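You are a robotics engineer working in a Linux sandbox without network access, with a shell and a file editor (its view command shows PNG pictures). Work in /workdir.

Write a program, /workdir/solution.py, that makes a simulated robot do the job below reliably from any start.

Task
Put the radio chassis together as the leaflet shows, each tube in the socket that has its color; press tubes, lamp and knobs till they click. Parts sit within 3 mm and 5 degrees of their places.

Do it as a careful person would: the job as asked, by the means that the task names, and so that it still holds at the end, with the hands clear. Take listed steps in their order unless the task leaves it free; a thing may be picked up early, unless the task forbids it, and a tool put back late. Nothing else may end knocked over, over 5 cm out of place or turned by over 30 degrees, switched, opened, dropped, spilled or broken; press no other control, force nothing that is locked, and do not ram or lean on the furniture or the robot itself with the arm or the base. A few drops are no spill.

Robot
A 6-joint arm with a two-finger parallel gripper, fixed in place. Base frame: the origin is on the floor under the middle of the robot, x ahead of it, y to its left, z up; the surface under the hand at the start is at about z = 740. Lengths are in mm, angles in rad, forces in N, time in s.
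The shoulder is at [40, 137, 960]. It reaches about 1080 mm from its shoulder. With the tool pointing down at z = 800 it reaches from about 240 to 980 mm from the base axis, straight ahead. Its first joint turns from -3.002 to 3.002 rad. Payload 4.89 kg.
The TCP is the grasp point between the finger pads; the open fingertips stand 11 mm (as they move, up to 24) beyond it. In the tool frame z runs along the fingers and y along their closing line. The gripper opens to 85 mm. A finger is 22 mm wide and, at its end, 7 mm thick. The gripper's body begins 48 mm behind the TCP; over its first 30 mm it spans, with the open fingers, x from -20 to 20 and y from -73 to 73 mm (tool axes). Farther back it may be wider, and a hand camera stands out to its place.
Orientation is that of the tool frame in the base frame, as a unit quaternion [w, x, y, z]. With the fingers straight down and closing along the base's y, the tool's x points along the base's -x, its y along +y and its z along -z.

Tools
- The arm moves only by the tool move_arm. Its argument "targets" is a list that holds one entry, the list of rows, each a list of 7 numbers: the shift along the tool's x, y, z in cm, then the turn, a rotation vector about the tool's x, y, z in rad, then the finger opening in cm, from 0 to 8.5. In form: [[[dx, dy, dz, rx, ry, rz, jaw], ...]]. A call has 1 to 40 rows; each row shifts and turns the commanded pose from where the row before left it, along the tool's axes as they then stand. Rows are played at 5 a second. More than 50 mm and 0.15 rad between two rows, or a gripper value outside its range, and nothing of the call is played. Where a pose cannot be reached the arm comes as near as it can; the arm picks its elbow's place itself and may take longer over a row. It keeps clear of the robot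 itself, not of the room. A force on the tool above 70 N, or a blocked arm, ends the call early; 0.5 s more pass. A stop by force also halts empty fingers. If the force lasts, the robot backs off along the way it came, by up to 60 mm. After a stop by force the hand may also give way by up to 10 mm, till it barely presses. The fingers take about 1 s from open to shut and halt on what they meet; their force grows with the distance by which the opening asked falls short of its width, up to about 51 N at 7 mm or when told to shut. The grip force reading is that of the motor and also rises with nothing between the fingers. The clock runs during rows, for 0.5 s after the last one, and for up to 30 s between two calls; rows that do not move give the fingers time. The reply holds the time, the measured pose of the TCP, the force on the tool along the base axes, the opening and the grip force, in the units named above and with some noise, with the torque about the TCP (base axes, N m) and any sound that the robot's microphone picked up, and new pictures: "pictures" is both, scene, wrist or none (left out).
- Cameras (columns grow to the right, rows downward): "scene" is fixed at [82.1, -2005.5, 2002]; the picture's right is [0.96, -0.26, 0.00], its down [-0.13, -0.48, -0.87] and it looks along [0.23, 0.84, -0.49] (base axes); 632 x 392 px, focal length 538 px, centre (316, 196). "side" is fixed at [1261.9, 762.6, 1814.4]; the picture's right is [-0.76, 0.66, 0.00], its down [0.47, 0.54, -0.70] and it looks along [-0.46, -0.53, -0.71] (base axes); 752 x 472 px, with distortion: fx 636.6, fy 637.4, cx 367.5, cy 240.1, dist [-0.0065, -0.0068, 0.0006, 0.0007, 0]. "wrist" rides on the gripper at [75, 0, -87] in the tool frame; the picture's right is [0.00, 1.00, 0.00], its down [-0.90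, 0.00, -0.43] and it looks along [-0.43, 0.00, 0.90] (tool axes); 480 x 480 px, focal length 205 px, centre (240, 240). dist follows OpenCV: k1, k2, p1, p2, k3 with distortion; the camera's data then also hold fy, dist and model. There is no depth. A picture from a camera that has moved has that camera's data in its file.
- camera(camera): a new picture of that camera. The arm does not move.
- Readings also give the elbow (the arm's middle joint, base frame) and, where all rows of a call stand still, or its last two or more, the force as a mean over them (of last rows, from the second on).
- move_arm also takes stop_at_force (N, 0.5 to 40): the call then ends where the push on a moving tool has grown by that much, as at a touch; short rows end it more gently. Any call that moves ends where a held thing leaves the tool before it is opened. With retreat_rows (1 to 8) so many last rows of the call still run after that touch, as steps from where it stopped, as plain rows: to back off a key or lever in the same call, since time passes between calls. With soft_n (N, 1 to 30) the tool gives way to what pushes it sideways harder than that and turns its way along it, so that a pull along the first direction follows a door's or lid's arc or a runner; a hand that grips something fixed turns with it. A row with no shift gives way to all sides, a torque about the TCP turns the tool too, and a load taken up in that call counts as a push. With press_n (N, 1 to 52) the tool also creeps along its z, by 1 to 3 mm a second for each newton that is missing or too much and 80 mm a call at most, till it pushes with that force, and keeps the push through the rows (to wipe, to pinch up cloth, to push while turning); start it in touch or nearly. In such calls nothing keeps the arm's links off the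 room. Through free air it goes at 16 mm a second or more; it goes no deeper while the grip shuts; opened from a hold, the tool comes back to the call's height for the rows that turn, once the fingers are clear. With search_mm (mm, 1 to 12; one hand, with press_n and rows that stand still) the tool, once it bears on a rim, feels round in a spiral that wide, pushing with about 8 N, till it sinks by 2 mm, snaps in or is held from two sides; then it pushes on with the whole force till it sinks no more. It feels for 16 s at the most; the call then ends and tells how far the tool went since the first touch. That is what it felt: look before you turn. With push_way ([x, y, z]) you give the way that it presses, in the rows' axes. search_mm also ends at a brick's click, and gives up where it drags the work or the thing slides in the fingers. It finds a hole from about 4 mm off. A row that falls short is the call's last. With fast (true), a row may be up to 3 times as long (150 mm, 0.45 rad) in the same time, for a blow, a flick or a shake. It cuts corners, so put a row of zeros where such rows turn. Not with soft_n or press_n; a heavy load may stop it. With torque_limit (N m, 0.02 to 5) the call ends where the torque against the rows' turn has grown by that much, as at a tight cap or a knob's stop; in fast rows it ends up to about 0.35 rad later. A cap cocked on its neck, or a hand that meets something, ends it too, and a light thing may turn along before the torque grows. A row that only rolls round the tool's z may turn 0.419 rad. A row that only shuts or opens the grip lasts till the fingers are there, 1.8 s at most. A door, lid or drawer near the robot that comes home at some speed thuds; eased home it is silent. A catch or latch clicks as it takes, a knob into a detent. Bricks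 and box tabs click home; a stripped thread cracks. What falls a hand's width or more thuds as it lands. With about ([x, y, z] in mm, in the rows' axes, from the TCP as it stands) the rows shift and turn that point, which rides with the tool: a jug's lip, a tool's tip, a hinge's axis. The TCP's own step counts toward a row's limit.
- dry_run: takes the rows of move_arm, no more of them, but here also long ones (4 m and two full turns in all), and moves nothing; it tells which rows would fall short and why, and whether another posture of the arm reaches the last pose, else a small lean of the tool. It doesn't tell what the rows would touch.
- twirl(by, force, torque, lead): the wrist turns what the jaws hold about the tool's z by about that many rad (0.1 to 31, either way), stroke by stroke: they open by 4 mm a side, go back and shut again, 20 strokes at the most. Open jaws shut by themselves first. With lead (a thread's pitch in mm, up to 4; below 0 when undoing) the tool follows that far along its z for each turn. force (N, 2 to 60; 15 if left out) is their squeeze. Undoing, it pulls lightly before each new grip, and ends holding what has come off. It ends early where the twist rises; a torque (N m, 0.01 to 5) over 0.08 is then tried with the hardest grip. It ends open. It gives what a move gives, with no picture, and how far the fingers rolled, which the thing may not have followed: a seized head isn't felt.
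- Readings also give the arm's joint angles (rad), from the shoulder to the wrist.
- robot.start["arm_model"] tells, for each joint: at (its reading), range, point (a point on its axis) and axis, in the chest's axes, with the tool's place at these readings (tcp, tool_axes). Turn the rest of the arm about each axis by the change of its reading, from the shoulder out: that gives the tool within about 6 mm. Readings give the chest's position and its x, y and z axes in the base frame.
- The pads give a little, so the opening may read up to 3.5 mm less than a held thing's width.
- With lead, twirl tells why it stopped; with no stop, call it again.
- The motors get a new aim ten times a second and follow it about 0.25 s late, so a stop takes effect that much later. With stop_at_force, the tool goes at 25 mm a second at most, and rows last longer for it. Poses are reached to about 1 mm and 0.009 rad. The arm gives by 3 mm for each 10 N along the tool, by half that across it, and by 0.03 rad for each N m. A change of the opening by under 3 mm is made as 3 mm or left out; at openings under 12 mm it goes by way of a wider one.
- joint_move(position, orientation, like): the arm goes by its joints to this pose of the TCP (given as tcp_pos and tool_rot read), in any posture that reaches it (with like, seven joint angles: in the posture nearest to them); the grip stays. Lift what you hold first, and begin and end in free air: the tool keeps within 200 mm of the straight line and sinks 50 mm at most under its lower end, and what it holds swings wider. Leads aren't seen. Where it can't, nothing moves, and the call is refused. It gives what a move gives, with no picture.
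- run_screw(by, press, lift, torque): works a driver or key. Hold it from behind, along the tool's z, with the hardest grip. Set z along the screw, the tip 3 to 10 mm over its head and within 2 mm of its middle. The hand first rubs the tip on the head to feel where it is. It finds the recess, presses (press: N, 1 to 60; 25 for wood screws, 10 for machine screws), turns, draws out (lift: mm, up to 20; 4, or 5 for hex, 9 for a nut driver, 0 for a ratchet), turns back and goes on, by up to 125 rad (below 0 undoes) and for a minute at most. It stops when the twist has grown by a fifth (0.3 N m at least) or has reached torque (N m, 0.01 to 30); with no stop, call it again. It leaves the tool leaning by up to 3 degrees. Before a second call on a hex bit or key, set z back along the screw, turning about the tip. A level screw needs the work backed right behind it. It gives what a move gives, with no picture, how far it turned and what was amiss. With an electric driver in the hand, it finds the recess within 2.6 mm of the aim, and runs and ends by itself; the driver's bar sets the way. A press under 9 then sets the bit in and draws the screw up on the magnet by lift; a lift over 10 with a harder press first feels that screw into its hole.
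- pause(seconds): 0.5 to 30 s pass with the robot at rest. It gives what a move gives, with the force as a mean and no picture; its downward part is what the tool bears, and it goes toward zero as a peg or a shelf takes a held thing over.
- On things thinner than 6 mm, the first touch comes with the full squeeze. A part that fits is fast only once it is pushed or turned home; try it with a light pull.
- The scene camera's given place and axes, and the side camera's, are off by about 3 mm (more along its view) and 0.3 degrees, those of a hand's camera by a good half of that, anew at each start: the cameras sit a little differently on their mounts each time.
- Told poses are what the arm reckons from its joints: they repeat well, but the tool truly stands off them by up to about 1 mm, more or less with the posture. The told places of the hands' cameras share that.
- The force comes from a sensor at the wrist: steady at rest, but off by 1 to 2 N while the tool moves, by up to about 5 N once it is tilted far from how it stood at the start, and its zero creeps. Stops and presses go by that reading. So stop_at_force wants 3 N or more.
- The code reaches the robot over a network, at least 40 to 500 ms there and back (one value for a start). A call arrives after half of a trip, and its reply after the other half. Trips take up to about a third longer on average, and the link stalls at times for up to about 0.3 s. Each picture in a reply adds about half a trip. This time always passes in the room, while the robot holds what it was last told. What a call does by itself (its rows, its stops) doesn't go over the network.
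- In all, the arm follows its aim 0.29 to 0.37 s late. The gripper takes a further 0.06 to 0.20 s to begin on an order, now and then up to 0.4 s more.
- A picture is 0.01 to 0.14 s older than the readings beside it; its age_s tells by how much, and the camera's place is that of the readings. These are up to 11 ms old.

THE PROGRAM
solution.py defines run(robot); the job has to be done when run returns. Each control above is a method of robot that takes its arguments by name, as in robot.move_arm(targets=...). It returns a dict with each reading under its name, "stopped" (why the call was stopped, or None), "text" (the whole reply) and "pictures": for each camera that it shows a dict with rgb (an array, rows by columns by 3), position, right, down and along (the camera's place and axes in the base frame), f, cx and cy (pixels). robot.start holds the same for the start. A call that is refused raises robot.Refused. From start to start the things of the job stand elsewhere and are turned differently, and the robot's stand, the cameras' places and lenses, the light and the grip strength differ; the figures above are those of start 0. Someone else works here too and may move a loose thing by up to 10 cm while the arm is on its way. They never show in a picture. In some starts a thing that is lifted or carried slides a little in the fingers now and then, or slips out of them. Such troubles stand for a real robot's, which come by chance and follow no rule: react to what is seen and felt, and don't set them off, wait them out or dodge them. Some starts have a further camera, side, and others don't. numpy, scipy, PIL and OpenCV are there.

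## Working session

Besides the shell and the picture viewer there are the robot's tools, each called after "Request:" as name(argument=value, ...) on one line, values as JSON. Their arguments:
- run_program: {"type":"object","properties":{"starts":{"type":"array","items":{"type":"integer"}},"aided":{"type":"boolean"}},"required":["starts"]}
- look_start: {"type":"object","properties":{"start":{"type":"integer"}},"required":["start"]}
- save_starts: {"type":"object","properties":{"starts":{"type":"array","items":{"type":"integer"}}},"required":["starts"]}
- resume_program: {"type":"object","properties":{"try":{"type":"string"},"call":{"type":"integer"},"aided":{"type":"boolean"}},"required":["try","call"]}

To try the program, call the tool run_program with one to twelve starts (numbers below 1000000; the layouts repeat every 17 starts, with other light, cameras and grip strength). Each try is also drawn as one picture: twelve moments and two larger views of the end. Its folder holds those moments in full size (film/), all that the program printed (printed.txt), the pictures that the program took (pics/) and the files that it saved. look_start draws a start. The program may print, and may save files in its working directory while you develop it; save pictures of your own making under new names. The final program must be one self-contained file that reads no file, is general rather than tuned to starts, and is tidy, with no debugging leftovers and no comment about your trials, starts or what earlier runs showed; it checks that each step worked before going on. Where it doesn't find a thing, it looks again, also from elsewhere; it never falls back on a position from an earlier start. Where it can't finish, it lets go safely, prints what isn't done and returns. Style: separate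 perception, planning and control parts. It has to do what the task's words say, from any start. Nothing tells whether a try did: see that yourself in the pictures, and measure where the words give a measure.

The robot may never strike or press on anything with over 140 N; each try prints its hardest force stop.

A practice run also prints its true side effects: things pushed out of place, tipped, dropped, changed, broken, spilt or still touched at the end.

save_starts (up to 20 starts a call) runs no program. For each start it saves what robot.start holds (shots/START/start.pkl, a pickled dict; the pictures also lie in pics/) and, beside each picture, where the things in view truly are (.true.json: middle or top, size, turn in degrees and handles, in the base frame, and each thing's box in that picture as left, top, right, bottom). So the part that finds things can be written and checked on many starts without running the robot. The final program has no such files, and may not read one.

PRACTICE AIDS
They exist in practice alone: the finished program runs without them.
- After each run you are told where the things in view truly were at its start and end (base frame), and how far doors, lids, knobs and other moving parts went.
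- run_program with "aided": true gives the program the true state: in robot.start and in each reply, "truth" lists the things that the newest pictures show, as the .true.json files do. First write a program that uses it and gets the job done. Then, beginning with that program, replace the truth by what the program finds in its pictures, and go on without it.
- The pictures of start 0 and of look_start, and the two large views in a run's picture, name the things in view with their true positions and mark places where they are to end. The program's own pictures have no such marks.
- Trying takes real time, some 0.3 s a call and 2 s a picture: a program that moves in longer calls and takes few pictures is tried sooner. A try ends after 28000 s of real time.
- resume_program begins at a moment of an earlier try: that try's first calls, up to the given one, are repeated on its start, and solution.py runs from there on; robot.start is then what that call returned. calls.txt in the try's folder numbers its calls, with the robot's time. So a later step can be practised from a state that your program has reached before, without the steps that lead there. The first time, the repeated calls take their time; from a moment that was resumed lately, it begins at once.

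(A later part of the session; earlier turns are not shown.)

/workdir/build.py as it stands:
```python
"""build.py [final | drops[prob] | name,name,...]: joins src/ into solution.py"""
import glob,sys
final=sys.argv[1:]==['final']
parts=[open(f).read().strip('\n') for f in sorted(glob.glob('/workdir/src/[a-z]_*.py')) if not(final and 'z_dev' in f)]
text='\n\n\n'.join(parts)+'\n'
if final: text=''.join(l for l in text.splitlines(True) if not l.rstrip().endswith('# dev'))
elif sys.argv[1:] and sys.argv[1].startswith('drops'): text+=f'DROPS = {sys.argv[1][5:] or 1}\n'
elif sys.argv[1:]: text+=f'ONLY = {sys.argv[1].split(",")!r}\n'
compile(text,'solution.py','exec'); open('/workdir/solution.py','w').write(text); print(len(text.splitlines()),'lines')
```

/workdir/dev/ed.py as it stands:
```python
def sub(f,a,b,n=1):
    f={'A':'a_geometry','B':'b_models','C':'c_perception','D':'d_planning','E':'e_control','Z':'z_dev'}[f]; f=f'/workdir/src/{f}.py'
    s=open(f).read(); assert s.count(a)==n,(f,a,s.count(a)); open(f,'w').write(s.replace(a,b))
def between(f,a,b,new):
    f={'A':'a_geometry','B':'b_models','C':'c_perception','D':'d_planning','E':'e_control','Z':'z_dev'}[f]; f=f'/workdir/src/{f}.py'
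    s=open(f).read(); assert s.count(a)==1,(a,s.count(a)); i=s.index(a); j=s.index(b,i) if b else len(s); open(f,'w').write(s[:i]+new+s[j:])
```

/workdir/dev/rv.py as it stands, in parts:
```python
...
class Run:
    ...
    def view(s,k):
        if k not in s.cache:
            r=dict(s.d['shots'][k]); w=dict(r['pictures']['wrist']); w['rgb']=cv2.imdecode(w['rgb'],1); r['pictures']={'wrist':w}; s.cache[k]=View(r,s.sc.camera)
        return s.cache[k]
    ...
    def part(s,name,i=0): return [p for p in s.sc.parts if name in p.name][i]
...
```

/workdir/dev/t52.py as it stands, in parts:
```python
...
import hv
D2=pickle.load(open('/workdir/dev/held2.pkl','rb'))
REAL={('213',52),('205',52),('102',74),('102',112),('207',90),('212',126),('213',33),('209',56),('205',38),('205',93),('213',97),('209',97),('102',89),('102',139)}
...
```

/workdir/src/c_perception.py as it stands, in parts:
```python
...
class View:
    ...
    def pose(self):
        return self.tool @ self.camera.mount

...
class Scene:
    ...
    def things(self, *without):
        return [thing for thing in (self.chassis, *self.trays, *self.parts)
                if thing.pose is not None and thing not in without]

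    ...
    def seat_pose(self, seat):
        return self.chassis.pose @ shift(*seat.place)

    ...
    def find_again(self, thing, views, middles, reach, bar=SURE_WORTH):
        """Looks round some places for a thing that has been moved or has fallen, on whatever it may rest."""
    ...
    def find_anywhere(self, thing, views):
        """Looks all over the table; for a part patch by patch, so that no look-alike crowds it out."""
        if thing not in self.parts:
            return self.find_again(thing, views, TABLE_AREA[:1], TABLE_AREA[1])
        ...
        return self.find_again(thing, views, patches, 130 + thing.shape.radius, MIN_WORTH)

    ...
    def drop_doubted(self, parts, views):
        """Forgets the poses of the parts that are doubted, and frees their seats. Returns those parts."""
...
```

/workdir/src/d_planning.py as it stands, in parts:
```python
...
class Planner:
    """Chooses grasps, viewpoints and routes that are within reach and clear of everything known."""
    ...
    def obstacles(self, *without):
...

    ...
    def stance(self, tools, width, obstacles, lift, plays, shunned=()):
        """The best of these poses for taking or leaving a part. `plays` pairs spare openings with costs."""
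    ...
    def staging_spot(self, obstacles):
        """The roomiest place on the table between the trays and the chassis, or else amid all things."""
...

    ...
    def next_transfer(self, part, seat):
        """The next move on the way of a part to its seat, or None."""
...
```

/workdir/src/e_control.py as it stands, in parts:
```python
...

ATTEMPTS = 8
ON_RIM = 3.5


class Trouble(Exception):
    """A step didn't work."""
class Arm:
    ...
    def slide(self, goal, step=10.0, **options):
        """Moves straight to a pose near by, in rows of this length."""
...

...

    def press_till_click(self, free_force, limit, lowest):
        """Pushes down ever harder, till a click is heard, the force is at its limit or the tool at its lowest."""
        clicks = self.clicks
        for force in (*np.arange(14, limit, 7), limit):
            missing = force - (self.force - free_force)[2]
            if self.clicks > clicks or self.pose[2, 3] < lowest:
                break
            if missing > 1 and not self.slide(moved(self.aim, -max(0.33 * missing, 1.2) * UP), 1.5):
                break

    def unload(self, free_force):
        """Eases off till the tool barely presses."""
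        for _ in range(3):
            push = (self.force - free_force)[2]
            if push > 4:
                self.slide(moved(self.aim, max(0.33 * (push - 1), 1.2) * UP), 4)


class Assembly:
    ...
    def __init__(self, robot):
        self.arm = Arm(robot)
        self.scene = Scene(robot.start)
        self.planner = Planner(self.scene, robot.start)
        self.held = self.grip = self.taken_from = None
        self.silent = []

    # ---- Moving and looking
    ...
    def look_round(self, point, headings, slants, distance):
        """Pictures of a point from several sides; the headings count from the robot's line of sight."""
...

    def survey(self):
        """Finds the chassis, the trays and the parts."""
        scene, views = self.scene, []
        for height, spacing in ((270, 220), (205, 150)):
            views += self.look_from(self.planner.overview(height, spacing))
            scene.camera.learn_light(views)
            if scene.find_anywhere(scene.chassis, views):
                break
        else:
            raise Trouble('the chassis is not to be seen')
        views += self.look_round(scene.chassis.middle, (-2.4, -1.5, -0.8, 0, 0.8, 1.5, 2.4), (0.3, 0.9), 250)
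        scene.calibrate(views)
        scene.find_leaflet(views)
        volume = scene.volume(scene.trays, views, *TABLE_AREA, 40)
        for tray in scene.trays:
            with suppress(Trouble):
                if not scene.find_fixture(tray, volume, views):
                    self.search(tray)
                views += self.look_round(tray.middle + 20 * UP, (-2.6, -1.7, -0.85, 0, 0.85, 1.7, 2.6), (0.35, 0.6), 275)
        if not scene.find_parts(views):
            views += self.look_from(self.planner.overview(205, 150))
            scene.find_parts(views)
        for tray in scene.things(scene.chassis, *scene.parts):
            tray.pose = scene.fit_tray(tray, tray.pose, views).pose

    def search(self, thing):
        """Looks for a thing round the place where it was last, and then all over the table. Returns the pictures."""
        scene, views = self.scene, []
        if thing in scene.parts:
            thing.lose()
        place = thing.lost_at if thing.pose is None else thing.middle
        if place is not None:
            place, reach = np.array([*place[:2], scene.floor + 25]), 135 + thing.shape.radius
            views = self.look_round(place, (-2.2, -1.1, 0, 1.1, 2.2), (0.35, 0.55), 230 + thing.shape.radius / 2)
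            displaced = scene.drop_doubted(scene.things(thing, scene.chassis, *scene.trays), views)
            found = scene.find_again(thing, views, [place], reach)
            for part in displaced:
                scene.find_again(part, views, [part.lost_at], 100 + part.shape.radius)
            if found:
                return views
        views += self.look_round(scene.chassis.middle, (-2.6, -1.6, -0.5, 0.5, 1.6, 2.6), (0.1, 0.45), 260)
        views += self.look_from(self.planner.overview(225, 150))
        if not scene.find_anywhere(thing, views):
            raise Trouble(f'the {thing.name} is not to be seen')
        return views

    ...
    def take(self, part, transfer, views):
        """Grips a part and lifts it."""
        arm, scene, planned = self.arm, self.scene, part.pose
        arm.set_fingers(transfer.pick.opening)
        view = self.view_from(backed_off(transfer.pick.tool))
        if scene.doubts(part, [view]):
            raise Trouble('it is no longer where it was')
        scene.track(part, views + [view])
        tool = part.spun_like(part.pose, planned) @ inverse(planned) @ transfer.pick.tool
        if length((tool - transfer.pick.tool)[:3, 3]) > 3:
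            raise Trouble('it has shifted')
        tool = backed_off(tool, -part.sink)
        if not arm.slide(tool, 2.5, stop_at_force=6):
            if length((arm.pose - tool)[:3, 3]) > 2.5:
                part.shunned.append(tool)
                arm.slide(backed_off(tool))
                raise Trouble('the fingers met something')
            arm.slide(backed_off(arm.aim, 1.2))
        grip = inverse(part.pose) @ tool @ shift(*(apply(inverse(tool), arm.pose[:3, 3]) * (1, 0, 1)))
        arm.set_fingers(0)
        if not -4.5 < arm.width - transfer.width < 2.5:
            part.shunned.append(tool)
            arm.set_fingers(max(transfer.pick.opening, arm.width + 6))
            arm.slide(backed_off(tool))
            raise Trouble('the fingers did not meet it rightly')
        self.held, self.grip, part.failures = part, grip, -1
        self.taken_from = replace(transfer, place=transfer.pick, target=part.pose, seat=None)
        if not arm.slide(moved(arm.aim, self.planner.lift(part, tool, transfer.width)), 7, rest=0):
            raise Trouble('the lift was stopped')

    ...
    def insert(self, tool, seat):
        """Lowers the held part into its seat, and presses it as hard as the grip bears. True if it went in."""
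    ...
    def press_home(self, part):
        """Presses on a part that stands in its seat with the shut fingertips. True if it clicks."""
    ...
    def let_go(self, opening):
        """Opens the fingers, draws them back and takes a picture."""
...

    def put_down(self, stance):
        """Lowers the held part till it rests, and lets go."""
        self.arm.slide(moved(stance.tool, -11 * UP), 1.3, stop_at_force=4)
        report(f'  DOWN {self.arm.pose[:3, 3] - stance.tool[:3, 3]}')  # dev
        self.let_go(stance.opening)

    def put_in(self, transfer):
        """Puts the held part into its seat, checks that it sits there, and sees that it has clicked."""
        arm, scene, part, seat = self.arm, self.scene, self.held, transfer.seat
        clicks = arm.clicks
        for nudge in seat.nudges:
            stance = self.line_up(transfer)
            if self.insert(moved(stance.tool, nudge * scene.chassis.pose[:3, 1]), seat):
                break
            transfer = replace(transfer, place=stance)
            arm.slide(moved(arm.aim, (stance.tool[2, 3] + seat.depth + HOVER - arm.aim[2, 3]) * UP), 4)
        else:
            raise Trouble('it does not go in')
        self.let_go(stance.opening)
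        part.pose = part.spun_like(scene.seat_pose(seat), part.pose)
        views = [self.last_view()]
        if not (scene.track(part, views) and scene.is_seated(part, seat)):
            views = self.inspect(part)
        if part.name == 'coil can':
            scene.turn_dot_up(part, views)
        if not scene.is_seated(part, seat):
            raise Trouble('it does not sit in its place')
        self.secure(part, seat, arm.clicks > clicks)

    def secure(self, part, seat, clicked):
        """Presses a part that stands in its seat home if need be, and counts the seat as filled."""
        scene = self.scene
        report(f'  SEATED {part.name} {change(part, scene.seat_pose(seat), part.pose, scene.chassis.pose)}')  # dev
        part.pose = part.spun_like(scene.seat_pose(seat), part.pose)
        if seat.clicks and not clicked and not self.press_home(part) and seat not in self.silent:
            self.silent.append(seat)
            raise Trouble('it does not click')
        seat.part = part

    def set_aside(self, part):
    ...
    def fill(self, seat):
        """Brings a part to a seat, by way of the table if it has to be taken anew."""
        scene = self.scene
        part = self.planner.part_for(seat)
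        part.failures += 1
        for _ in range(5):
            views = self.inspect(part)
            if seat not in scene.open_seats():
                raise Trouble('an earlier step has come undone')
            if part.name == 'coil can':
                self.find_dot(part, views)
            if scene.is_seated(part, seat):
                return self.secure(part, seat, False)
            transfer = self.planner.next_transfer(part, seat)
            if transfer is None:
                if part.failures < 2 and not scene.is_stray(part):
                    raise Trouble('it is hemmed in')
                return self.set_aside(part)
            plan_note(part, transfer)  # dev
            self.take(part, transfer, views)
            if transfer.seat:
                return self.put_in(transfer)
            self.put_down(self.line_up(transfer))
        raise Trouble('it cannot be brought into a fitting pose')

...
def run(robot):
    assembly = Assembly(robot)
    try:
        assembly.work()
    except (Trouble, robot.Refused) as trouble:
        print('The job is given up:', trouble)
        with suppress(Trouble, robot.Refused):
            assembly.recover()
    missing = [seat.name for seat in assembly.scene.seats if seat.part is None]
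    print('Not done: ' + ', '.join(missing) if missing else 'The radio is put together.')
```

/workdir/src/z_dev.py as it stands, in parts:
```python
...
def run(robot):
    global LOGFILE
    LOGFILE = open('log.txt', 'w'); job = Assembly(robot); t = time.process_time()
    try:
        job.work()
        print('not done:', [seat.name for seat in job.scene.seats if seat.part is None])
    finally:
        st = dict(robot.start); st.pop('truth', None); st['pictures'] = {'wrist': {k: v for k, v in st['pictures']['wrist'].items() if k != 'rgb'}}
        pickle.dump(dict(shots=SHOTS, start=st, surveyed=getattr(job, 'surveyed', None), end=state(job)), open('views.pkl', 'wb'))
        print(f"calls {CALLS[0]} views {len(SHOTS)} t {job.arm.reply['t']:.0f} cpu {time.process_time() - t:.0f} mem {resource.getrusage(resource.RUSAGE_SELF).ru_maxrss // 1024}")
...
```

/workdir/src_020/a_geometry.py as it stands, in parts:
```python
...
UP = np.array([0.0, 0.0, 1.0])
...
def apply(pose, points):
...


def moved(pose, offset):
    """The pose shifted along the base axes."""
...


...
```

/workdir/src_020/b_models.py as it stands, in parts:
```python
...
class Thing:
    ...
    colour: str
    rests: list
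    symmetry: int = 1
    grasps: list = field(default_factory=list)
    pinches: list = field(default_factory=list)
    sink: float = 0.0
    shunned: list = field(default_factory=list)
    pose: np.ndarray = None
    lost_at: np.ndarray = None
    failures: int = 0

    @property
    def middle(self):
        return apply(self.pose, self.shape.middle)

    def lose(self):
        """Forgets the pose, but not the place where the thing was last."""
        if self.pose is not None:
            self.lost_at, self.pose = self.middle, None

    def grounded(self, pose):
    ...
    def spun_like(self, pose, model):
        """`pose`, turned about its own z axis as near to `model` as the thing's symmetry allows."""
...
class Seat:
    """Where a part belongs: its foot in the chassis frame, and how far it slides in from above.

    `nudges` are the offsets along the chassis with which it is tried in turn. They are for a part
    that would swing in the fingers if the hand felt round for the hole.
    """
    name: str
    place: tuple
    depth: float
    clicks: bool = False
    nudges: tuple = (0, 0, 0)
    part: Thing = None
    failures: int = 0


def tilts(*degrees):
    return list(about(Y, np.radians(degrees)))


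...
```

```bash
cd /workdir && f=runs/020_start513/log.txt; n=$(grep -n "TROUBLE" $f | head -1 | cut -d: -f1); sed -n "$((n-62)),$((n+3))p" $f | grep -v "^    view" | cut -c1-230; echo ======; f=runs/020_start522/log.txt; n=$(grep -n "TROUBLE lamp" $f | head -1 | cut -d: -f1); sed -n "$((n-38)),$((n+25))p" $f | grep -v "^    view" | cut -c1-230
```

```text
    #66 t325 [ 632.4 -113.8  819.4] e[0.3 0.1 0.2] r0.000 F[0.58 1.51 1.02] w34.7 g0.0 pictures 
    #67 t328 [ 609.2 -127.4  879. ] e[-0.5 -0.1  0.1] r0.006 F[0.52 0.85 1.38] w34.7 g0.1 pictures 
    #68 t334 [ 610.9 -116.1  879.1] e[-0.3 -0.7  0.2] r0.003 F[0.08 1.12 1.77] w34.7 g0.0 pictures 
  track coil can True 0.81 n175 foot [-0.1  0.1 -0.2] deg [-0.3 -0.9  0. ]
  dot vote 0.00
    #69 t341 [ 583.3 -142.7  871.7] e[-0.2 -0.1 -0.6] r0.002 F[0.11 1.31 1.14] w34.7 g0.0 pictures 
  dot vote 0.57
PLAN coil can [ 617.4 -122.2  754.6] tilt 90.6 az -150 yaw -16.5 lean 46>45 seat cost 2.3 open 44 w 28
    #70 t343 [ 583.3 -142.7  871.6] e[-0.1 -0.  -0.4] r0.001 F[0.13 1.32 1.12] w44.9 g0.2  
    #71 t347 [ 565.5 -151.5  799.4] e[ 0.2  0.1 -0.4] r0.004 F[ 0.34 -0.01  1.47] w44.9 g0.1 pictures 
  track coil can True 0.79 n243 foot [ 0.1 -0.2 -0.5] deg [-0.1  0.4 -0.4]
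    #72 t352 [ 593.4 -135.4  767.8] e[ 0.1  0.2 -0.4] r0.007 F[-0.17 -0.4   0.89] w44.9 g0.0 stop_at_force 
    #73 t354 [ 593.4 -135.4  767.9] e[ 0.1  0.2 -0.3] r0.008 F[-0.25 -0.43  1.04] w28.1 g48.9  
    #74 t356 [ 593.5 -135.4  803. ] e[ 0.2  0.2 -0.2] r0.007 F[0.5 0.  0.4] w28.1 g48.8  
    #75 t361 [ 705.3 -128.6  902.8] e[-102.9   -6.2   41.7] r1.174 F[0.6 0.5 0.4] w28.1 g48.7 pictures 
    #76 t367 [ 808.2 -123.2  860.7] e[-0.  -0.8 -0.4] r0.008 F[1.56 0.6  0.37] w28.1 g48.8 pictures 
  held coil can 0.81 n31 foot [-3.3 -0.  -2.9] deg [-0.  -4.6  0. ]
  chassis 0.68 n392 foot [ 0.  -0.7 -0.1] deg [-0.  -0.   0.1]
    #77 t370 [ 808.3 -123.1  859.7] e[ 0.1 -0.1 -0.4] r0.005 F[1.76 0.98 0.27] w28.1 g49.3 pictures 
  held coil can 0.84 n30 foot [-4.2  0.   0.5] deg [-0.  -2.9  0. ]
  chassis 0.65 n373 foot [ 0.1 -0.1 -0.1] deg [-0. -0. -0.]
    #78 t373 [ 808.3 -123.5  862.3] e[-0.   0.3 -0.6] r0.006 F[ 1.3   1.29 -0.27] w28.1 g48.4 pictures 
  held coil can 0.60 n30 foot [-0.1  0.   0. ] deg [-0.  -0.1  0. ]
  chassis 0.65 n355 foot [-0.1 -0.  -0. ] deg [-0. -0.  0.]
    #79 t375 [ 808.  -124.5  863.4] e[-0.2 -0.7  0.5] r0.006 F[ 1.1   1.03 -0.17] w28.1 g48.7  
    #80 t379 [ 807.6 -124.3  843.7] e[-0.6 -0.5 12.8] r0.006 F[2.1 0.6 1.3] w28.1 g49.1 stop_at_force stopped in row 16: the force on the tool changed by as much as was asked; the commanded pose now lies on the row's line, as far 
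  TOUCH coil can [-0.61 -0.47  2.83]
  PRESSED coil can [-0.61 -0.47  2.83] clicks 0 F [ 1.   -0.43  1.47]
    #81 t381 [ 807.6 -124.2  843.8] e[0.  0.1 0.1] r0.005 F[1.41 1.12 0.98] w34.7 g0.0  
    #82 t383 [ 807.2 -159.6  870.8] e[-0.3  0.5 -0.2] r0.005 F[1.65 1.35 0.62] w34.7 g0.0 pictures 
  track coil can False 0.31 n77 foot [ 1.   0.1 -0.1] deg [ 0.4 -1.5  0.2]
    #83 t389 [ 809.4 -110.9  912.9] e[0.6 0.1 0.2] r0.006 F[-0.1   0.96  0.98] w34.7 g0.1 pictures 
    #84 t395 [ 810.5 -109.9  912.9] e[ 0.4 -0.9  0.2] r0.006 F[0.09 1.2  1.22] w34.7 g0.0 pictures 
  track coil can False 0.12 n204 foot [ 0.5 -0.2  0.2] deg [-0.   0.   1.9]
    #85 t401 [ 811.8 -112.1  911. ] e[ 0.7  0.7 -0.1] r0.008 F[0.5  1.54 1.37] w34.7 g0.1 pictures 
    #86 t405 [ 790.2 -137.1  907.1] e[ 0.4 -0.3 -0.2] r0.003 F[0.98 0.89 1.  ] w34.7 g0.1 pictures 
    #87 t410 [ 804.1 -109.7  911.4] e[ 0.4 -0.4  0.3] r0.006 F[0.29 0.89 1.09] w34.7 g0.1 pictures 
    #88 t416 [796.9 -78.3 907.6] e[ 0.  -0.3  0.3] r0.003 F[-0.32  0.77  1.56] w34.7 g0.1 pictures 
    #89 t421 [ 810.4 -104.9  911.1] e[-0.4  0.5 -0. ] r0.002 F[0.24 1.22 1.32] w34.7 g0.0 pictures 
  found coil can 0.91 [ 810.1 -134.2  804.2] tilt 92.2 az 91 yaw -47.2
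  track coil can True 0.68 n506 foot [ 0. -0.  0.] deg [-0. -0.  0.]
    #90 t430 [ 820.2 -147.6  904.3] e[0.  0.1 0.1] r0.002 F[0.28 1.09 0.91] w34.7 g0.1 pictures 
    #91 t435 [ 825.  -126.7  904.2] e[-0.  -0.1  0. ] r0.003 F[0.37 1.01 0.87] w34.7 g0.0 pictures 
  track coil can True 0.70 n685 foot [ 0.  -0.1  0. ] deg [-0.  -0.  -0.1]
  dot vote 0.00
TROUBLE coil can: it does not sit in its place
    #92 t436 [ 825.  -126.6  911.3] e[-0.   0.   0.3] r0.001 F[0.22 1.12 0.9 ] w34.7 g0.1 stop_at_force 
    #93 t439 [ 811.9 -134.3  905.7] e[-0.1 -0.   0.2] r0.005 F[0.43 1.08 0.83] w34.7 g0.1 pictures 
======
    #254 t1038 [605.4 -13.2 810.2] e[ 0.4  0.  -0.4] r0.006 F[0.31 1.19 0.57] w29.3 g0.1 pictures 
  track lamp True 0.72 n176 foot [-0.  -0.2  0. ] deg [ 0.1 -0.3 -0.5]
    #255 t1043 [626.3  -6.8 770.7] e[ 0.2 -0.1 -0.7] r0.003 F[0.31 1.31 0.6 ] w29.3 g0.1 stop_at_force 
    #256 t1045 [626.2  -6.8 770.6] e[ 0.1 -0.1 -0.8] r0.003 F[0.15 1.16 0.65] w13.6 g43.7  
    #257 t1047 [626.3  -6.5 805.6] e[ 0.2  0.2 -0.8] r0.003 F[ 0.6  1.4 -1.1] w13.6 g27.5  
    #258 t1054 [686.9 -73.5 875.8] e[-52.7  58.8  49.5] r1.458 F[0.2 2.  0.4] w13.6 g43.9 pictures 
    #259 t1060 [ 739.5 -132.2  826.3] e[-0.1  0.1 -0. ] r0.004 F[1.25 1.95 0.38] w13.6 g43.7 pictures 
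  held lamp 0.59 n24 foot [ 0.1 -0.   0. ] deg [0. 0. 0.]
  chassis 0.58 n755 foot [-0.1  0.2 -0.1] deg [-0. -0.  0.]
    #260 t1063 [ 740.6 -132.3  826.5] e[ 0.5 -0.4  0.4] r0.004 F[0.97 1.77 0.58] w13.6 g43.7  
    #261 t1067 [ 739.5 -132.3  806.3] e[-0.6 -0.4 10.2] r0.004 F[1.4 2.1 2.1] w13.6 g43.3 stop_at_force stopped in row 18: the force on the tool changed by as much as was asked; the commanded pose now lies on the row's line, as fa
  TOUCH lamp [-0.57 -0.4   0.24]
    #262 t1069 [ 739.4 -132.3  806. ] e[-0.1  0.   3.8] r0.009 F[ 1.03  2.42 10.22] w13.6 g43.7  
    #263 t1071 [ 739.4 -132.4  805.7] e[-0.1 -0.1  6.8] r0.018 F[ 1.09  2.74 17.04] w13.6 g44.3  
  PRESSED lamp [-0.67 -0.5  -0.36] clicks 0 F [ 0.12  0.97 16.46]
    #264 t1073 [ 739.8 -131.9  806.2] e[0.3 0.4 2.2] r0.004 F[-0.19  0.71  6.29] w13.6 g44.3  
    #265 t1074 [ 739.7 -132.   806.2] e[0.2 0.3 0.6] r0.003 F[1.29 2.02 3.46] w13.6 g43.6  
    #266 t1076 [ 739.7 -132.   805.3] e[ 0.2  0.3 -0.3] r0.007 F[1.28 2.04 0.78] w20.3 g0.2  
    #267 t1078 [ 702.1 -142.1  828. ] e[0.4 0.  0. ] r0.007 F[ 1.54  2.1  -0.06] w20.3 g0.0 pictures 
  track lamp True 0.67 n53 foot [-0.2 -0.2 -0.1] deg [0. 0. 0.]
  SEATED lamp foot [-0.1 -0.2 -0.1] deg [0. 0. 0.]
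    #268 t1080 [ 702.3 -142.1  849.9] e[0.2 0.  0.1] r0.003 F[ 0.91  1.89 -0.26] w20.3 g0.0  
    #269 t1082 [ 702.3 -142.1  849.8] e[ 0.1  0.  -0. ] r0.001 F[ 0.85  1.87 -0.32] w0.0 g32.2  
    #270 t1089 [ 735.7 -133.3  870.8] e[-26.5  -7.2  27. ] r1.355 F[-0.1  0.8  0. ] w0.0 g32.1  
    #271 t1095 [ 762.5 -125.8  843.9] e[0.3 0.3 0.1] r0.006 F[0.03 0.01 0.26] w0.0 g32.8  
    #272 t1098 [ 762.8 -125.7  835.8] e[0.6 0.4 5. ] r0.006 F[-0.6 -0.1  1.4] w0.0 g33.3 stop_at_force stopped in row 9: the force on the tool changed by as much as was asked; the commanded pose now lies on the row's line, as far 
    #273 t1100 [ 763.2 -125.9  835.5] e[ 0.4 -0.2  3.9] r0.002 F[-1.19  0.31  8.07] w0.0 g33.5  
    #274 t1102 [ 763.3 -126.4  835.5] e[ 0.5 -0.7  8.3] r0.007 F[-1.13  0.43 15.9 ] w0.0 g33.9  
    #275 t1104 [ 764.9 -127.1  834.8] e[ 2.1 -1.4 11.7] r0.010 F[-0.49 -0.52 22.97] w0.0 g33.6  
    #276 t1105 [ 765.1 -126.9  834.5] e[ 2.3 -1.2 15.4] r0.013 F[-1.73  0.28 31.07] w0.0 g34.1  
    #277 t1107 [ 765.4 -127.   834.4] e[ 2.6 -1.3 19. ] r0.018 F[-0.83  0.25 37.11] w0.0 g33.6  
    #278 t1109 [ 765.5 -126.7  834.6] e[ 2.7 -1.  23.2] r0.018 F[-2.4   0.71 45.04] w0.0 g33.9  
    #279 t1111 [ 765.7 -126.8  834.5] e[ 2.9 -1.1 25.5] r0.019 F[-3.5   1.1  50.53] w0.0 g33.9  
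  TIP lamp [ 3.53 -0.75 -1.28] F [-3.53  1.09 50.27]
    #280 t1114 [ 762.1 -125.5  860.6] e[-0.1  0.6 -0.2] r0.003 F[-0.18 -0.17 -0.55] w0.0 g32.4  
TROUBLE lamp: it does not click
    #281 t1118 [ 762.6 -125.6  910.9] e[ 0.5 -0.1 -0. ] r0.010 F[-0.09 -0.08 -0.58] w0.0 g31.9 stop_at_force 
    #282 t1122 [ 761.5 -126.   902.1] e[ 0.5 -0.   0.6] r0.007 F[0.28 0.39 0.15] w0.0 g32.1 pictures 
    #283 t1128 [ 762.2 -124.8  901.8] e[0.2 0.1 0.3] r0.008 F[ 0.24  0.26 -0.35] w0.0 g33.1 pictures 
  track lamp True 0.68 n93 foot [-0.8 -0.1 -0.6] deg [ 0.  0. -0.]
  SEATED lamp foot [-0.8 -0.1 -0.6] deg [ 0.  0. -0.]
    #284 t1130 [ 762.2 -124.8  901.8] e[0.1 0.1 0.1] r0.004 F[ 0.2   0.26 -0.34] w0.0 g32.6  
    #285 t1132 [ 762.2 -124.9  901.8] e[ 0.  -0.1  0.1] r0.002 F[ 0.22  0.24 -0.32] w0.0 g32.5  
    #286 t1136 [ 762.7 -126.1  843.8] e[ 0.5 -0.   0. ] r0.007 F[-0.15 -0.08  0.84] w0.0 g32.4  
    #287 t1138 [ 763.1 -126.1  834.7] e[ 0.9 -0.   3.9] r0.007 F[-0.94 -0.14  6.1 ] w0.0 g34.2 stop_at_force stopped in row 11: the force on the tool changed by as much as was asked; the commanded pose now lies on the row's line, 
    #288 t1140 [ 763.5 -126.3  834.6] e[ 0.4 -0.2  2.8] r0.000 F[-0.88 -0.11  6.09] w0.0 g34.1  
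    #289 t1142 [ 764.5 -126.3  834.4] e[ 1.4 -0.2  7.8] r0.004 F[-1.75  0.35 16.13] w0.0 g33.7  
    #290 t1144 [ 764.9 -126.1  834.4] e[ 1.8  0.  12. ] r0.009 F[-2.33  0.63 23.99] w0.0 g34.0  
    #291 t1146 [ 765.  -126.2  834.2] e[ 1.9 -0.1 15.7] r0.009 F[-4.4   1.3  31.84] w0.0 g34.0  heard: snap
  TIP lamp [ 2.83 -0.15 -1.58] F [-4.25  1.38 31.  ]
    #292 t1149 [ 762.4 -126.2  860.6] e[ 0.2 -0.1 -0.2] r0.007 F[-0.22 -0.01 -0.55] w0.0 g32.1  
    #293 t1154 [ 735.7 -346.8  892.6] e[ 0.6  0.3 -0.1] r0.008 F[-0.16  0.68 -0.36] w0.0 g32.5 pictures 
    #294 t1160 [ 736.9 -346.5  892.6] e[ 0.5 -0.  -0.1] r0.008 F[ 0.02  0.03 -0.27] w0.0 g32.3 pictures 
  track speaker True 0.73 n439 foot [-0.2  0.3 -0.1] deg [ 0.1  0.1 -0.1]
PLAN speaker [ 736.  -347.4  787.7] tilt 1.6 az 2 yaw -0.1 lean 2>0 seat cost 0.1 open 21 w 5
    #295 t1162 [ 736.9 -346.5  892.5] e[ 0.2 -0.  -0.2] r0.004 F[-0.08  0.03 -0.24] w20.9 g0.1  
    #296 t1170 [ 726.1 -347.2  886.2] e[0.2 0.1 0.2] r0.005 F[-0.15 -0.31 -0.1 ] w20.9 g0.0 pictures 
```

```bash
cd /workdir && for f in runs/01[1-9]*/log.txt runs/020*/log.txt; do grep -B1 "  TIP" $f | grep -v "^--" | awk -v f=${f:5:13} '/#/{s=($0~/snap/)?"CLICK":"silent"} /TIP/{print f, s, $0}'; done | cut -c1-120; echo; f=runs/020_start522/log.txt; n=$(grep -n "TROUBLE small knob" $f | head -1 | cut -d: -f1); sed -n "$((n-9)),$((n+75))p" $f | grep -v "^    view" | grep -v "g0.[0-9] pictures $" | cut -c1-200
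```

```text
013_start207/ CLICK   TIP black tube [ 0.47  0.06 -1.36] F [-4.52  2.02 21.18]
013_start207/ CLICK   TIP white tube [ 0.73  0.06 -1.4 ] F [-2.02  1.41 20.05]
013_start207/ CLICK   TIP green tube [ 0.21 -0.31 -1.47] F [-3.95  2.41 22.08]
013_start207/ CLICK   TIP red tube [ 0.62 -0.24 -1.43] F [-2.25  1.06 14.89]
013_start207/ CLICK   TIP gold tube [ 0.68 -0.23 -1.37] F [-4.68  1.03 23.42]
013_start207/ CLICK   TIP lamp [ 0.8  -0.14 -2.1 ] F [-1.96  0.71 15.55]
013_start209/ CLICK   TIP black tube [-0.1   0.26 -0.33] F [-2.92  0.56 19.59]
013_start209/ CLICK   TIP white tube [ 0.2  -0.31  0.33] F [-3.45 -0.82 19.09]
013_start209/ CLICK   TIP red tube [ 0.46 -0.06 -0.71] F [-3.94  1.2  21.02]
013_start209/ CLICK   TIP gold tube [-0.62  0.27 -0.7 ] F [-3.19  0.65 19.2 ]
013_start209/ CLICK   TIP lamp [ 0.59  0.06 -1.4 ] F [-0.85 -0.2  21.29]
013_start209/ CLICK   TIP small knob [ 0.35 -0.02 -2.13] F [-7.14  2.64 27.12]
013_start209/ CLICK   TIP large knob [-0.77  0.73 -2.23] F [-8.12  2.46 33.97]
013_start209/ CLICK   TIP small knob [-0.64 -0.34 -2.1 ] F [-7.07  1.01 28.54]
013_start212/ CLICK   TIP black tube [ 0.42 -0.52 -0.59] F [-3.69  0.53 21.05]
013_start212/ CLICK   TIP white tube [ 0.8  -0.5  -0.62] F [-3.87 -0.28 20.86]
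013_start212/ CLICK   TIP red tube [ 0.25  0.22 -0.57] F [-5.17  1.17 22.85]
013_start212/ CLICK   TIP gold tube [ 0.2   0.31 -0.69] F [-4.68 -0.18 21.77]
013_start212/ CLICK   TIP small knob [-0.39  0.04 -2.1 ] F [-4.98  2.06 21.99]
013_start212/ CLICK   TIP large knob [ 0.04  0.54 -2.06] F [-3.39  1.91 21.94]
013_start213/ CLICK   TIP lamp [ 1.11  0.08 -1.6 ] F [-1.54  2.12 21.48]
013_start213/ CLICK   TIP small knob [-0.    0.72 -2.25] F [-9.76  2.66 29.44]
014_start308/ CLICK   TIP black tube [-0.11 -0.47 -1.38] F [-4.71  1.61 21.82]
014_start308/ CLICK   TIP white tube [ 0.06 -0.05 -1.37] F [-4.72  0.57 21.74]
014_start308/ CLICK   TIP green tube [ 0.53 -0.16 -1.73] F [-4.2   3.36 22.95]
014_start308/ CLICK   TIP red tube [ 0.72  0.01 -1.42] F [-4.96  1.23 22.48]
014_start308/ CLICK   TIP gold tube [ 0.89 -0.19 -1.4 ] F [-1.8  -0.37 15.28]
014_start308/ CLICK   TIP small knob [-0.19 -0.42 -3.33] F [-5.34  3.47 22.38]
014_start308/ CLICK   TIP large knob [-0.03  0.92 -3.23] F [-8.98  4.06 37.59]
014_start308/ CLICK   TIP small knob [-0.57  0.37 -3.32] F [-6.69  1.77 23.11]
014_start309/ CLICK   TIP black tube [ 0.37 -0.19 -1.04] F [-1.11  0.3  20.79]
014_start309/ CLICK   TIP white tube [ 0.7  -0.21 -1.25] F [-3.98  0.77 22.02]
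014_start309/ CLICK   TIP green tube [ 0.2  -0.66 -1.53] F [-1.66  1.07 14.99]
014_start309/ CLICK   TIP red tube [ 0.34  0.08 -1.18] F [-5.24  2.12 22.7 ]
014_start309/ CLICK   TIP gold tube [ 0.31 -0.36 -1.09] F [-5.87  1.04 23.4 ]
014_start309/ CLICK   TIP lamp [ 0.93 -0.82 -1.78] F [-0.71  0.2  13.99]
014_start309/ CLICK   TIP small knob [-0.2   0.04 -2.77] F [-4.59  2.72 21.92]
014_start309/ CLICK   TIP large knob [-0.18  0.18 -2.86] F [-6.93  3.32 28.53]
014_start309/ CLICK   TIP small knob [-0.2   0.36 -2.89] F [-7.73  2.61 29.24]
015_start329/ CLICK   TIP black tube [ 0.07 -0.34 -0.48] F [-2.57 -0.26 19.6 ]
015_start329/ CLICK   TIP white tube [ 0.5  -0.48 -1.01] F [-3.12  0.43 20.56]
015_start329/ CLICK   TIP red tube [ 0.11  0.02 -0.65] F [-4.73  1.38 20.54]
015_start329/ CLICK   TIP gold tube [ 1.06  0.49 -0.94] F [-3.1   1.2  21.09]
015_start329/ CLICK   TIP lamp [ 1.31 -0.71 -1.91] F [-3.17  0.29 21.94]
015_start329/ CLICK   TIP large knob [ 0.29 -0.07 -3.04] F [-8.13  2.19 36.48]
015_start329/ CLICK   TIP small knob [ 0.1  -0.32 -2.89] F [-4.54  1.66 22.74]
015_start329/ CLICK   TIP small knob [ 0.41  0.84 -2.8 ] F [-3.06  1.39 13.65]
015_start333/ CLICK   TIP black tube [ 0.97 -0.33 -1.32] F [-0.91  0.33 20.64]
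015_start333/ CLICK   TIP green tube [ 1.2  -0.66 -1.55] F [-1.25  0.66 14.95]
015_start333/ CLICK   TIP red tube [ 0.59 -0.33 -1.21] F [-2.08 -0.25 15.08]
015_start333/ CLICK   TIP gold tube [ 0.38  0.09 -1.27] F [-1.45  0.1  16.06]
015_start333/ silent   TIP lamp [ 4.39 -0.62 -1.92] F [-11.34   3.16  56.76]
015_start333/ CLICK   TIP lamp [ 1.65 -0.04 -1.99] F [-1.86  0.72 21.82]
015_start333/ CLICK   TIP large knob [ 0.07 -0.03 -3.02] F [-8.69  2.73 36.89]
015_start333/ CLICK   TIP small knob [-0.44  0.29 -3.1 ] F [-7.45  1.92 21.99]
015_start333/ CLICK   TIP small knob [-0.21 -1.08 -3.07] F [-6.41  3.42 30.03]
015_start337/ CLICK   TIP small knob [-0.71 -0.05 -2.19] F [-7.38  3.9  29.1 ]
015_start337/ CLICK   TIP small knob [-0.07  0.16 -2.43] F [-7.    2.43 30.36]
015_start337/ CLICK   TIP large knob [-0.48 -0.04 -2.35] F [-5.99  2.23 22.94]
019_start413/ CLICK   TIP white tube [-0.28 -0.68  0.24] F [-6.29 -0.74 20.11]
019_start413/ CLICK   TIP gold tube [-0.02 -0.35 -0.57] F [-4.49  0.98 19.81]
019_start413/ CLICK   TIP red tube [ 0.64  0.25 -0.47] F [-3.98  1.88 21.03]
019_start413/ CLICK   TIP lamp [ 1.3  -0.46 -1.04] F [-1.64 -0.44 15.41]
019_start413/ CLICK   TIP small knob [ 0.35  0.11 -2.35] F [-6.17  2.8  28.05]
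019_start413/ CLICK   TIP large knob [-0.65 -0.93 -2.23] F [-7.88  1.42 20.95]
019_start413/ CLICK   TIP small knob [-0.7   0.59 -2.42] F [-8.04  1.72 27.33]
019_start417/ CLICK   TIP white tube [-0.26 -0.74 -0.19] F [-4.67 -0.88 20.39]
019_start417/ CLICK   TIP green tube [ 0.56 -0.42 -0.67] F [-3.35  1.55 19.59]
019_start417/ CLICK   TIP red tube [ 0.39 -0.44 -0.71] F [-3.32  1.27 20.59]
019_start417/ CLICK   TIP gold tube [ 0.35 -0.4  -0.7 ] F [-1.73 -0.25 21.29]
019_start417/ CLICK   TIP lamp [ 0.99 -0.4  -1.23] F [-4.57  1.13 20.95]
019_start417/ CLICK   TIP small knob [-0.21 -0.24 -2.08] F [-6.97  3.07 27.56]
019_start417/ CLICK   TIP large knob [-0.84 -0.55 -2.2 ] F [-8.9   3.19 29.34]
019_start417/ CLICK   TIP small knob [-0.36 -0.15 -2.12] F [-6.82  1.45 29.94]
019_start419/ CLICK   TIP black tube [ 0.75 -0.05 -0.89] F [-1.5   0.76 20.67]
019_start419/ CLICK   TIP white tube [-0.39 -0.03 -0.9 ] F [-3.87  1.22 22.06]
019_start419/ CLICK   TIP gold tube [-0.4  -0.07 -0.67] F [-1.35  1.82 16.02]
019_start419/ CLICK   TIP lamp [ 1.69 -0.3  -1.81] F [-0.26  1.96 22.03]
019_start419/ CLICK   TIP small knob [-0.21 -0.11 -2.82] F [-5.18  3.67 21.88]
019_start419/ CLICK   TIP large knob [-0.3  -0.33 -2.58] F [-8.07  4.99 37.69]
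019_start424/ CLICK   TIP white tube [ 0.28 -0.32  0.57] F [-2.43  0.23 18.86]
019_start424/ CLICK   TIP green tube [0.1  0.09 0.27] F [-2.82  1.66 19.88]
019_start424/ CLICK   TIP red tube [ 0.29 -0.1   0.03] F [-3.48  0.93 20.97]
019_start424/ CLICK   TIP gold tube [ 0.23 -0.7  -0.02] F [-4.69  0.8  20.08]
019_start424/ CLICK   TIP small knob [-0.07  0.86 -1.83] F [-5.46  4.19 28.04]
019_start424/ CLICK   TIP large knob [-0.33 -0.12 -1.67] F [-5.44  2.7  27.59]
019_start424/ CLICK   TIP small knob [ 0.08  0.05 -1.69] F [-6.16  1.72 21.82]
020_start513/ CLICK   TIP lamp [ 1.58 -1.   -1.96] F [-1.84  0.85 28.79]
020_start513/ CLICK   TIP small knob [-0.5   0.15 -2.81] F [-6.09  4.16 29.85]
020_start517/ CLICK   TIP black tube [ 0.37 -0.31 -0.51] F [-4.78 -0.34 18.88]
020_start517/ CLICK   TIP white tube [ 0.53  0.65 -0.2 ] F [-1.98  1.03 19.45]
020_start517/ CLICK   TIP green tube [ 0.2  -0.11 -1.19] F [-3.72  1.64 19.78]
020_start517/ CLICK   TIP red tube [ 0.46  0.27 -0.98] F [-3.53  1.55 20.94]
020_start517/ CLICK   TIP gold tube [ 0.24  0.06 -1.01] F [-3.77 -0.1  19.84]
020_start517/ CLICK   TIP lamp [ 1.76 -0.4  -1.6 ] F [-1.94  1.24 21.59]
020_start517/ CLICK   TIP small knob [ 0.11 -1.06 -2.48] F [-4.07  2.43 21.31]
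020_start517/ CLICK   TIP large knob [ 0.67  0.49 -2.64] F [-7.44  4.45 35.2 ]
020_start517/ CLICK   TIP small knob [ 0.21 -0.29 -2.69] F [-5.54  1.03 21.44]
020_start518/ CLICK   TIP black tube [ 0.79 -0.29 -1.3 ] F [-1.52 -0.18 21.52]
020_start518/ silent   TIP gold tube [ 0.44 -0.28 -1.36] F [-10.66   0.06  48.68]
020_start518/ silent   TIP gold tube [ 0.24 -0.38 -1.46] F [-11.06  -0.56  48.75]
020_start522/ CLICK   TIP black tube [-0.02  0.34 -0.77] F [-3.24  1.69 21.43]
020_start522/ CLICK   TIP white tube [ 1.31 -0.06 -0.72] F [-1.54  0.6  21.13]
020_start522/ CLICK   TIP red tube [-0.24  0.01 -0.74] F [-2.19  0.94 15.64]
020_start522/ CLICK   TIP gold tube [ 0.09  0.13 -0.69] F [-4.85  0.94 22.68]
020_start522/ silent   TIP lamp [ 3.53 -0.75 -1.28] F [-3.53  1.09 50.27]
020_start522/ CLICK   TIP lamp [ 2.83 -0.15 -1.58] F [-4.25  1.38 31.  ]
020_start522/ CLICK   TIP large knob [-1.12 -0.2  -2.52] F [-8.27  3.65 31.21]
020_start522/ CLICK   TIP small knob [-0.06  0.61 -2.42] F [-6.84  2.13 23.02]

  track small knob True 0.87 n101 foot [-0.2  0.2 -0.2] deg [-0.  0. -0.]
PLAN small knob [ 585.8 -457.4  755.8] tilt 0.0 az 93 yaw 114.4 lean 0>0 seat cost 0.3 open 41 w 25
    #320 t1266 [ 586.2 -446.7  883.6] e[ 0.7 -0.4  0.1] r0.005 F[ 0.13 -0.04 -0.21] w40.9 g0.1  
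  track small knob True 0.88 n152 foot [ 0.1  0.1 -0.1] deg [-0. -0.  0.]
    #322 t1276 [ 586.6 -457.6  775.5] e[ 0.7 -0.3 -0.4] r0.002 F[ 0.11 -0.26  0.83] w40.9 g0.0 stop_at_force 
    #323 t1278 [ 586.6 -457.6  775.7] e[ 0.7 -0.3 -0.2] r0.005 F[ 0.15 -0.22  0.99] w24.4 g43.6  
    #324 t1280 [ 586.3 -457.3  810.2] e[ 0.4  0.  -0.7] r0.004 F[ 0.2  0.1 -0.5] w0.0 g16.1  stopped in row 6: the held thing left the tool; the commanded pose is now the measured one
TROUBLE small knob: the lift was stopped
    #325 t1286 [ 586.6 -457.1  910.9] e[ 0.3  0.2 -0. ] r0.002 F[-0.34 -0.15 -0.19] w0.0 g26.9 stop_at_force 
    #326 t1288 [ 586.7 -457.1  910.9] e[ 0.4  0.2 -0. ] r0.002 F[-0.35 -0.19 -0.21] w85.3 g0.0  
  found small knob 1.03 [ 584.6 -455.2  756. ] tilt 1.8 az 47 yaw 17.3
  track small knob True 0.85 n253 foot [ 0.3  0.3 -0.1] deg [ 1.3 -1.2  0. ]
  track small knob True 0.86 n101 foot [-0.2  0.   0. ] deg [ 0.  0. -0.]
PLAN small knob [ 584.4 -455.1  756. ] tilt 0.0 az 75 yaw 17.2 lean 0>0 seat cost 0.3 open 41 w 25
    #334 t1333 [ 583.4 -444.   883.5] e[-0.  -0.3  0.1] r0.003 F[-0.06 -0.41 -0.2 ] w40.9 g0.0  
  watch small knob [0.03]
TROUBLE small knob: it is no longer where it was
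    #336 t1342 [ 585.  -454.8  910.9] e[ 0.7  0.4 -0. ] r0.001 F[-0.01 -0.12 -0.41] w41.2 g0.0 stop_at_force 
  track large knob True 0.78 n114 foot [0.2 0.2 0.2] deg [-0.3 -1.4 -0.1]
  watch small knob [0.03]
  found small knob 1.06 [ 640.2 -398.8  755.8] tilt 1.8 az -119 yaw -115.9
  track small knob True 0.87 n224 foot [-0.2 -0.4 -0.1] deg [-1.6  0.9 -0. ]
PLAN large knob [ 547.2 -304.   753.7] tilt 17.4 az 178 yaw -1.8 lean 17>0 seat cost 0.3 open 48 w 32
    #344 t1382 [ 588.2 -455.   905.7] e[ 0.2 -0.   0. ] r0.004 F[ 0.1   0.08 -0.31] w48.1 g0.0  
  track large knob True 0.77 n174 foot [-0.1 -0.1 -0.1] deg [-0.2  0.6 -0.1]
    #347 t1398 [ 541.6 -304.2  772.6] e[ 0.1 -0.4  0.1] r0.005 F[0.04 0.06 0.36] w48.1 g0.0 stop_at_force 
    #348 t1400 [ 541.6 -304.2  772.6] e[ 0.1 -0.4  0.1] r0.005 F[-0.06  0.13  0.38] w31.6 g43.7  
    #349 t1402 [ 541.4 -303.6  807.5] e[-0.1  0.2  0. ] r0.005 F[ 0.4  0.9 -0.8] w31.6 g43.3  
    #350 t1409 [ 753.1 -168.1  875.2] e[-0.2 -0.1  0.7] r0.005 F[-0.07 -0.5  -0.46] w31.6 g43.6 pictures 
  held large knob 0.86 n30 foot [ 0.  -0.  -0.1] deg [0. 0. 0.]
  chassis 0.64 n370 foot [-0.1  0.1  0.1] deg [-0. -0. -0.]
    #351 t1411 [ 753.1 -168.1  875.2] e[-0.3 -0.1  0.6] r0.004 F[-0.05 -0.48 -0.44] w31.6 g43.9  
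    #352 t1415 [ 753.7 -168.   850.7] e[ 0.3 -0.   9.4] r0.004 F[-0.1 -0.3  0.4] w31.6 g43.8 stop_at_force stopped in row 19: the force on the tool changed by as much as was asked; the commanded pose 
  TOUCH large knob [ 0.3  -0.04 -0.58]
    #353 t1417 [ 753.8 -168.1  850.5] e[ 0.1 -0.1  4.1] r0.004 F[-1.46  0.13  8.34] w31.6 g43.7  
    #354 t1419 [ 753.8 -168.1  850.4] e[ 0.1 -0.1  7.6] r0.003 F[-3.59  1.2  16.26] w31.6 g44.0  
  PRESSED large knob [ 0.4  -0.14 -0.88] clicks 0 F [-3.54  1.68 16.7 ]
    #355 t1421 [ 753.8 -168.1  850.6] e[ 0.1 -0.1  2.7] r0.005 F[-1.13  0.06  6.84] w31.6 g43.7  
    #356 t1422 [ 753.7 -168.   850.7] e[0.  0.  0.7] r0.006 F[-0.21 -0.37  2.86] w31.6 g43.0  
    #357 t1424 [ 753.9 -167.8  849.7] e[ 0.2  0.2 -0.3] r0.006 F[ 0.06 -0.4   0.63] w38.3 g0.0  
  track large knob True 0.80 n60 foot [0.3 0.1 0. ] deg [0. 0. 0.]
  SEATED large knob foot [0.3 0.1 0. ] deg [0. 0. 0.]
    #359 t1429 [ 753.9 -168.   894.9] e[ 0.   0.  -0.1] r0.000 F[-0.36 -0.29 -0.46] w38.3 g0.1  
    #360 t1431 [ 753.9 -168.   894.8] e[ 0.   0.  -0.2] r0.000 F[-0.37 -0.28 -0.43] w0.0 g35.7  
    #361 t1434 [ 752.5 -168.3  873.2] e[-0.7 -0.4  0.5] r0.005 F[-0.13 -0.53  0.22] w0.0 g35.8  
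    #362 t1436 [ 752.6 -168.1  863.6] e[-0.6 -0.2  3.9] r0.005 F[ 0.5 -0.4  1.1] w0.0 g35.6 stop_at_force stopped in row 10: the force on the tool changed by as much as was asked; the commanded pose n
    #363 t1438 [ 752.7 -168.1  863.5] e[0.1 0.  4.2] r0.000 F[-1.5   0.22  8.38] w0.0 g34.1  
```

```bash
cd /workdir && cat > /tmp/e.py <<'EOF'
import sys; sys.path.insert(0,'/workdir/dev')
from ed import *
between('E',"    def press_till_click(","    def unload(",'''    def press_till_click(self, free_force, limit, lowest):
        """Pushes down ever harder, till a click is heard, the force is at its limit or the tool at its lowest.

        The arm strays sideways as it gives, which would cock the part, so each step makes up for that.
        """
        clicks, start = self.clicks, self.pose[:3, 3]
        for force in (*np.arange(14, limit, 7), limit):
            push = self.force - free_force
            if self.clicks > clicks or self.pose[2, 3] < lowest:
                break
            sideways = np.clip(start - self.pose[:3, 3] + GIVE / 2 * push, -1.2, 1.2) * (1, 1, 0)
            down = max(GIVE * (force - push[2]), 1.2)
            if force > push[2] + 1 and not self.slide(moved(self.aim, sideways - down * UP), 1.5):
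                break

''')
sub('E',"max(0.33 * (push - 1), 1.2)","max(GIVE * (push - 1), 1.2)")
sub('E',"ATTEMPTS = 8\nON_RIM = 3.5\n","ATTEMPTS = 8\nPRESSES = 3\nON_RIM = 3.5\nGIVE = 0.33  # mm per N along the tool\n")
sub('E',"        self.silent = []\n","")
sub('B',"    lost_at: np.ndarray = None\n    failures: int = 0\n","    lost_at: np.ndarray = None\n    clicked: bool = False\n    presses: int = 0\n    failures: int = 0\n")
sub('E',"        self.held, self.grip, part.failures = part, grip, -1\n","        self.held, self.grip = part, grip\n        part.clicked, part.presses, part.failures = False, 0, -1\n")
sub('E',"""        self.let_go(stance.opening)
        part.pose = part.spun_like(scene.seat_pose(seat), part.pose)
""","""        self.let_go(stance.opening)
        part.pose, part.clicked = part.spun_like(scene.seat_pose(seat), part.pose), arm.clicks > clicks
""")
sub('E',"self.secure(part, seat, arm.clicks > clicks)","self.secure(part, seat)")
sub('E',"self.secure(part, seat, False)","self.secure(part, seat)")
sub('E',"def secure(self, part, seat, clicked):","def secure(self, part, seat):")
between('E',"        if seat.clicks and not clicked and not self.press_home","        seat.part = part\n","""        if seat.clicks and not part.clicked:
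            part.presses += 1
            part.clicked = self.press_home(part)
            if not part.clicked and part.presses < PRESSES:
                raise Trouble('it does not click')
""")
sub('E',"""            displaced = scene.drop_doubted(scene.things(thing, scene.chassis, *scene.trays), views)
""","""            movable = [part for part in scene.things(thing, scene.chassis, *scene.trays) if not part.clicked]
            displaced = scene.drop_doubted(movable, views)
""")
sub('E',"""    missing = [seat.name for seat in assembly.scene.seats if seat.part is None]
""","""    missing = [seat.name for seat in assembly.scene.seats if not seat.done]
""")
sub('B',"""    part: Thing = None
    failures: int = 0
""","""    part: Thing = None
    failures: int = 0

    @property
    def done(self):
        return self.part is not None and (self.part.clicked or not self.clicks)
""")
sub('Z',"job.scene.seats if seat.part is None]","job.scene.seats if not seat.done]")
sub('E',"""                views += self.look_round(tray.middle + 20 * UP, (-2.6, -1.7, -0.85, 0, 0.85, 1.7, 2.6), (0.35, 0.6), 275)""",
"""                views += self.look_round(tray.middle + 20 * UP, np.linspace(-2.6, 2.6, 7), (0.35, 0.6), 275)""")
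EOF
python /tmp/e.py; python build.py; cd dev; cat > t60.py <<'EOF'
from t69 import *
r=Run('020_start518'); L=open(r.dir+'/log.txt').read().split('\n')
def view_before(n): return [int(l.split()[1]) for l in L[:n] if l.startswith('    view')][-1]
for n,name,kind in ((323,'green','local'),(414,'red','local'),(595,'shield','local'),(689,'shield','local'),(960,'black','local'),(1013,'black','global')):
    k=view_before(n); sc=r.at(k-6 if kind=='local' else k); p=r.part(name,1 if name=='shield' else 0); LOG.clear()
    place=p.middle if p.pose is not None else apply(sc.seat_pose([s for s in sc.seats if s.name==p.name][0]),p.shape.middle)
    if name in('green','red'): place=r.d['shots'][k]['state']['poses'][0][:3,3]*0+r.view(k).tool[:3,3]
    sc=r.at(k); place=np.array([*place[:2],sc.floor+25])
    if kind=='local': sc.find_again(p,[r.view(j) for j in range(k-4,k+1)],[place],135+p.shape.radius)
    else: sc.find_anywhere(p,[r.view(j) for j in range(k-30,k+1)])
    print(n,name,kind,LOG,flush=True); r.cache.clear()
k=view_before(384); sc=r.at(k+1); p=r.part('green'); pl=Planner(sc,r.start); print(pl.staging_spot(pl.obstacles(p))); t=pl.next_transfer(p,[s for s in sc.seats if s.name==p.name][0]); print(t and (t.cost,t.seat))
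EOF
time python t60.py
```

```text
2228 lines
323 green local ['  found green tube 0.79 [526.7 221.6 754.9] tilt 99.3 az -175 yaw 97.6', '  track green tube True 0.58 n471 foot [ 0.  -0.1 -0.5] deg [-0.   0.5 -0.1]']
414 red local ['  found red tube 0.76 [796.9 240.1 757.1] tilt 85.2 az -94 yaw -13.7', '  track red tube True 0.61 n461 foot [ 0.   0.  -0.1] deg [-0.  0.  0.]']
595 shield local ['  found shield 0.69 [538.6 142.3 760.5] tilt 90.9 az -71 yaw 30.0', '  track shield True 0.62 n460 foot [ 0.1  0.  -0.1] deg [ 0.1  0.  -0.2]']
689 shield local ['  found shield 0.70 [545.2 146.1 760.9] tilt 89.0 az 112 yaw -156.9', '  track shield True 0.64 n458 foot [ 0.  -0.1  0.1] deg [-0.4 -0.2 -0.1]']
960 black local ['  found black tube 0.70 none']
1013 black global ['  found black tube 0.69 [906.9 -24.3 827.8] tilt 4.9 az 109 yaw -1.5', '  track black tube True 0.45 n488 foot [-0.1 -0.2  0.1] deg [-0.1  0.  -0. ]']
[623.45   9.89 741.1 ]
(np.float64(5.136338677641394), None)
real	0m41.952s
user	0m46.001s
sys	0m0.867s
```

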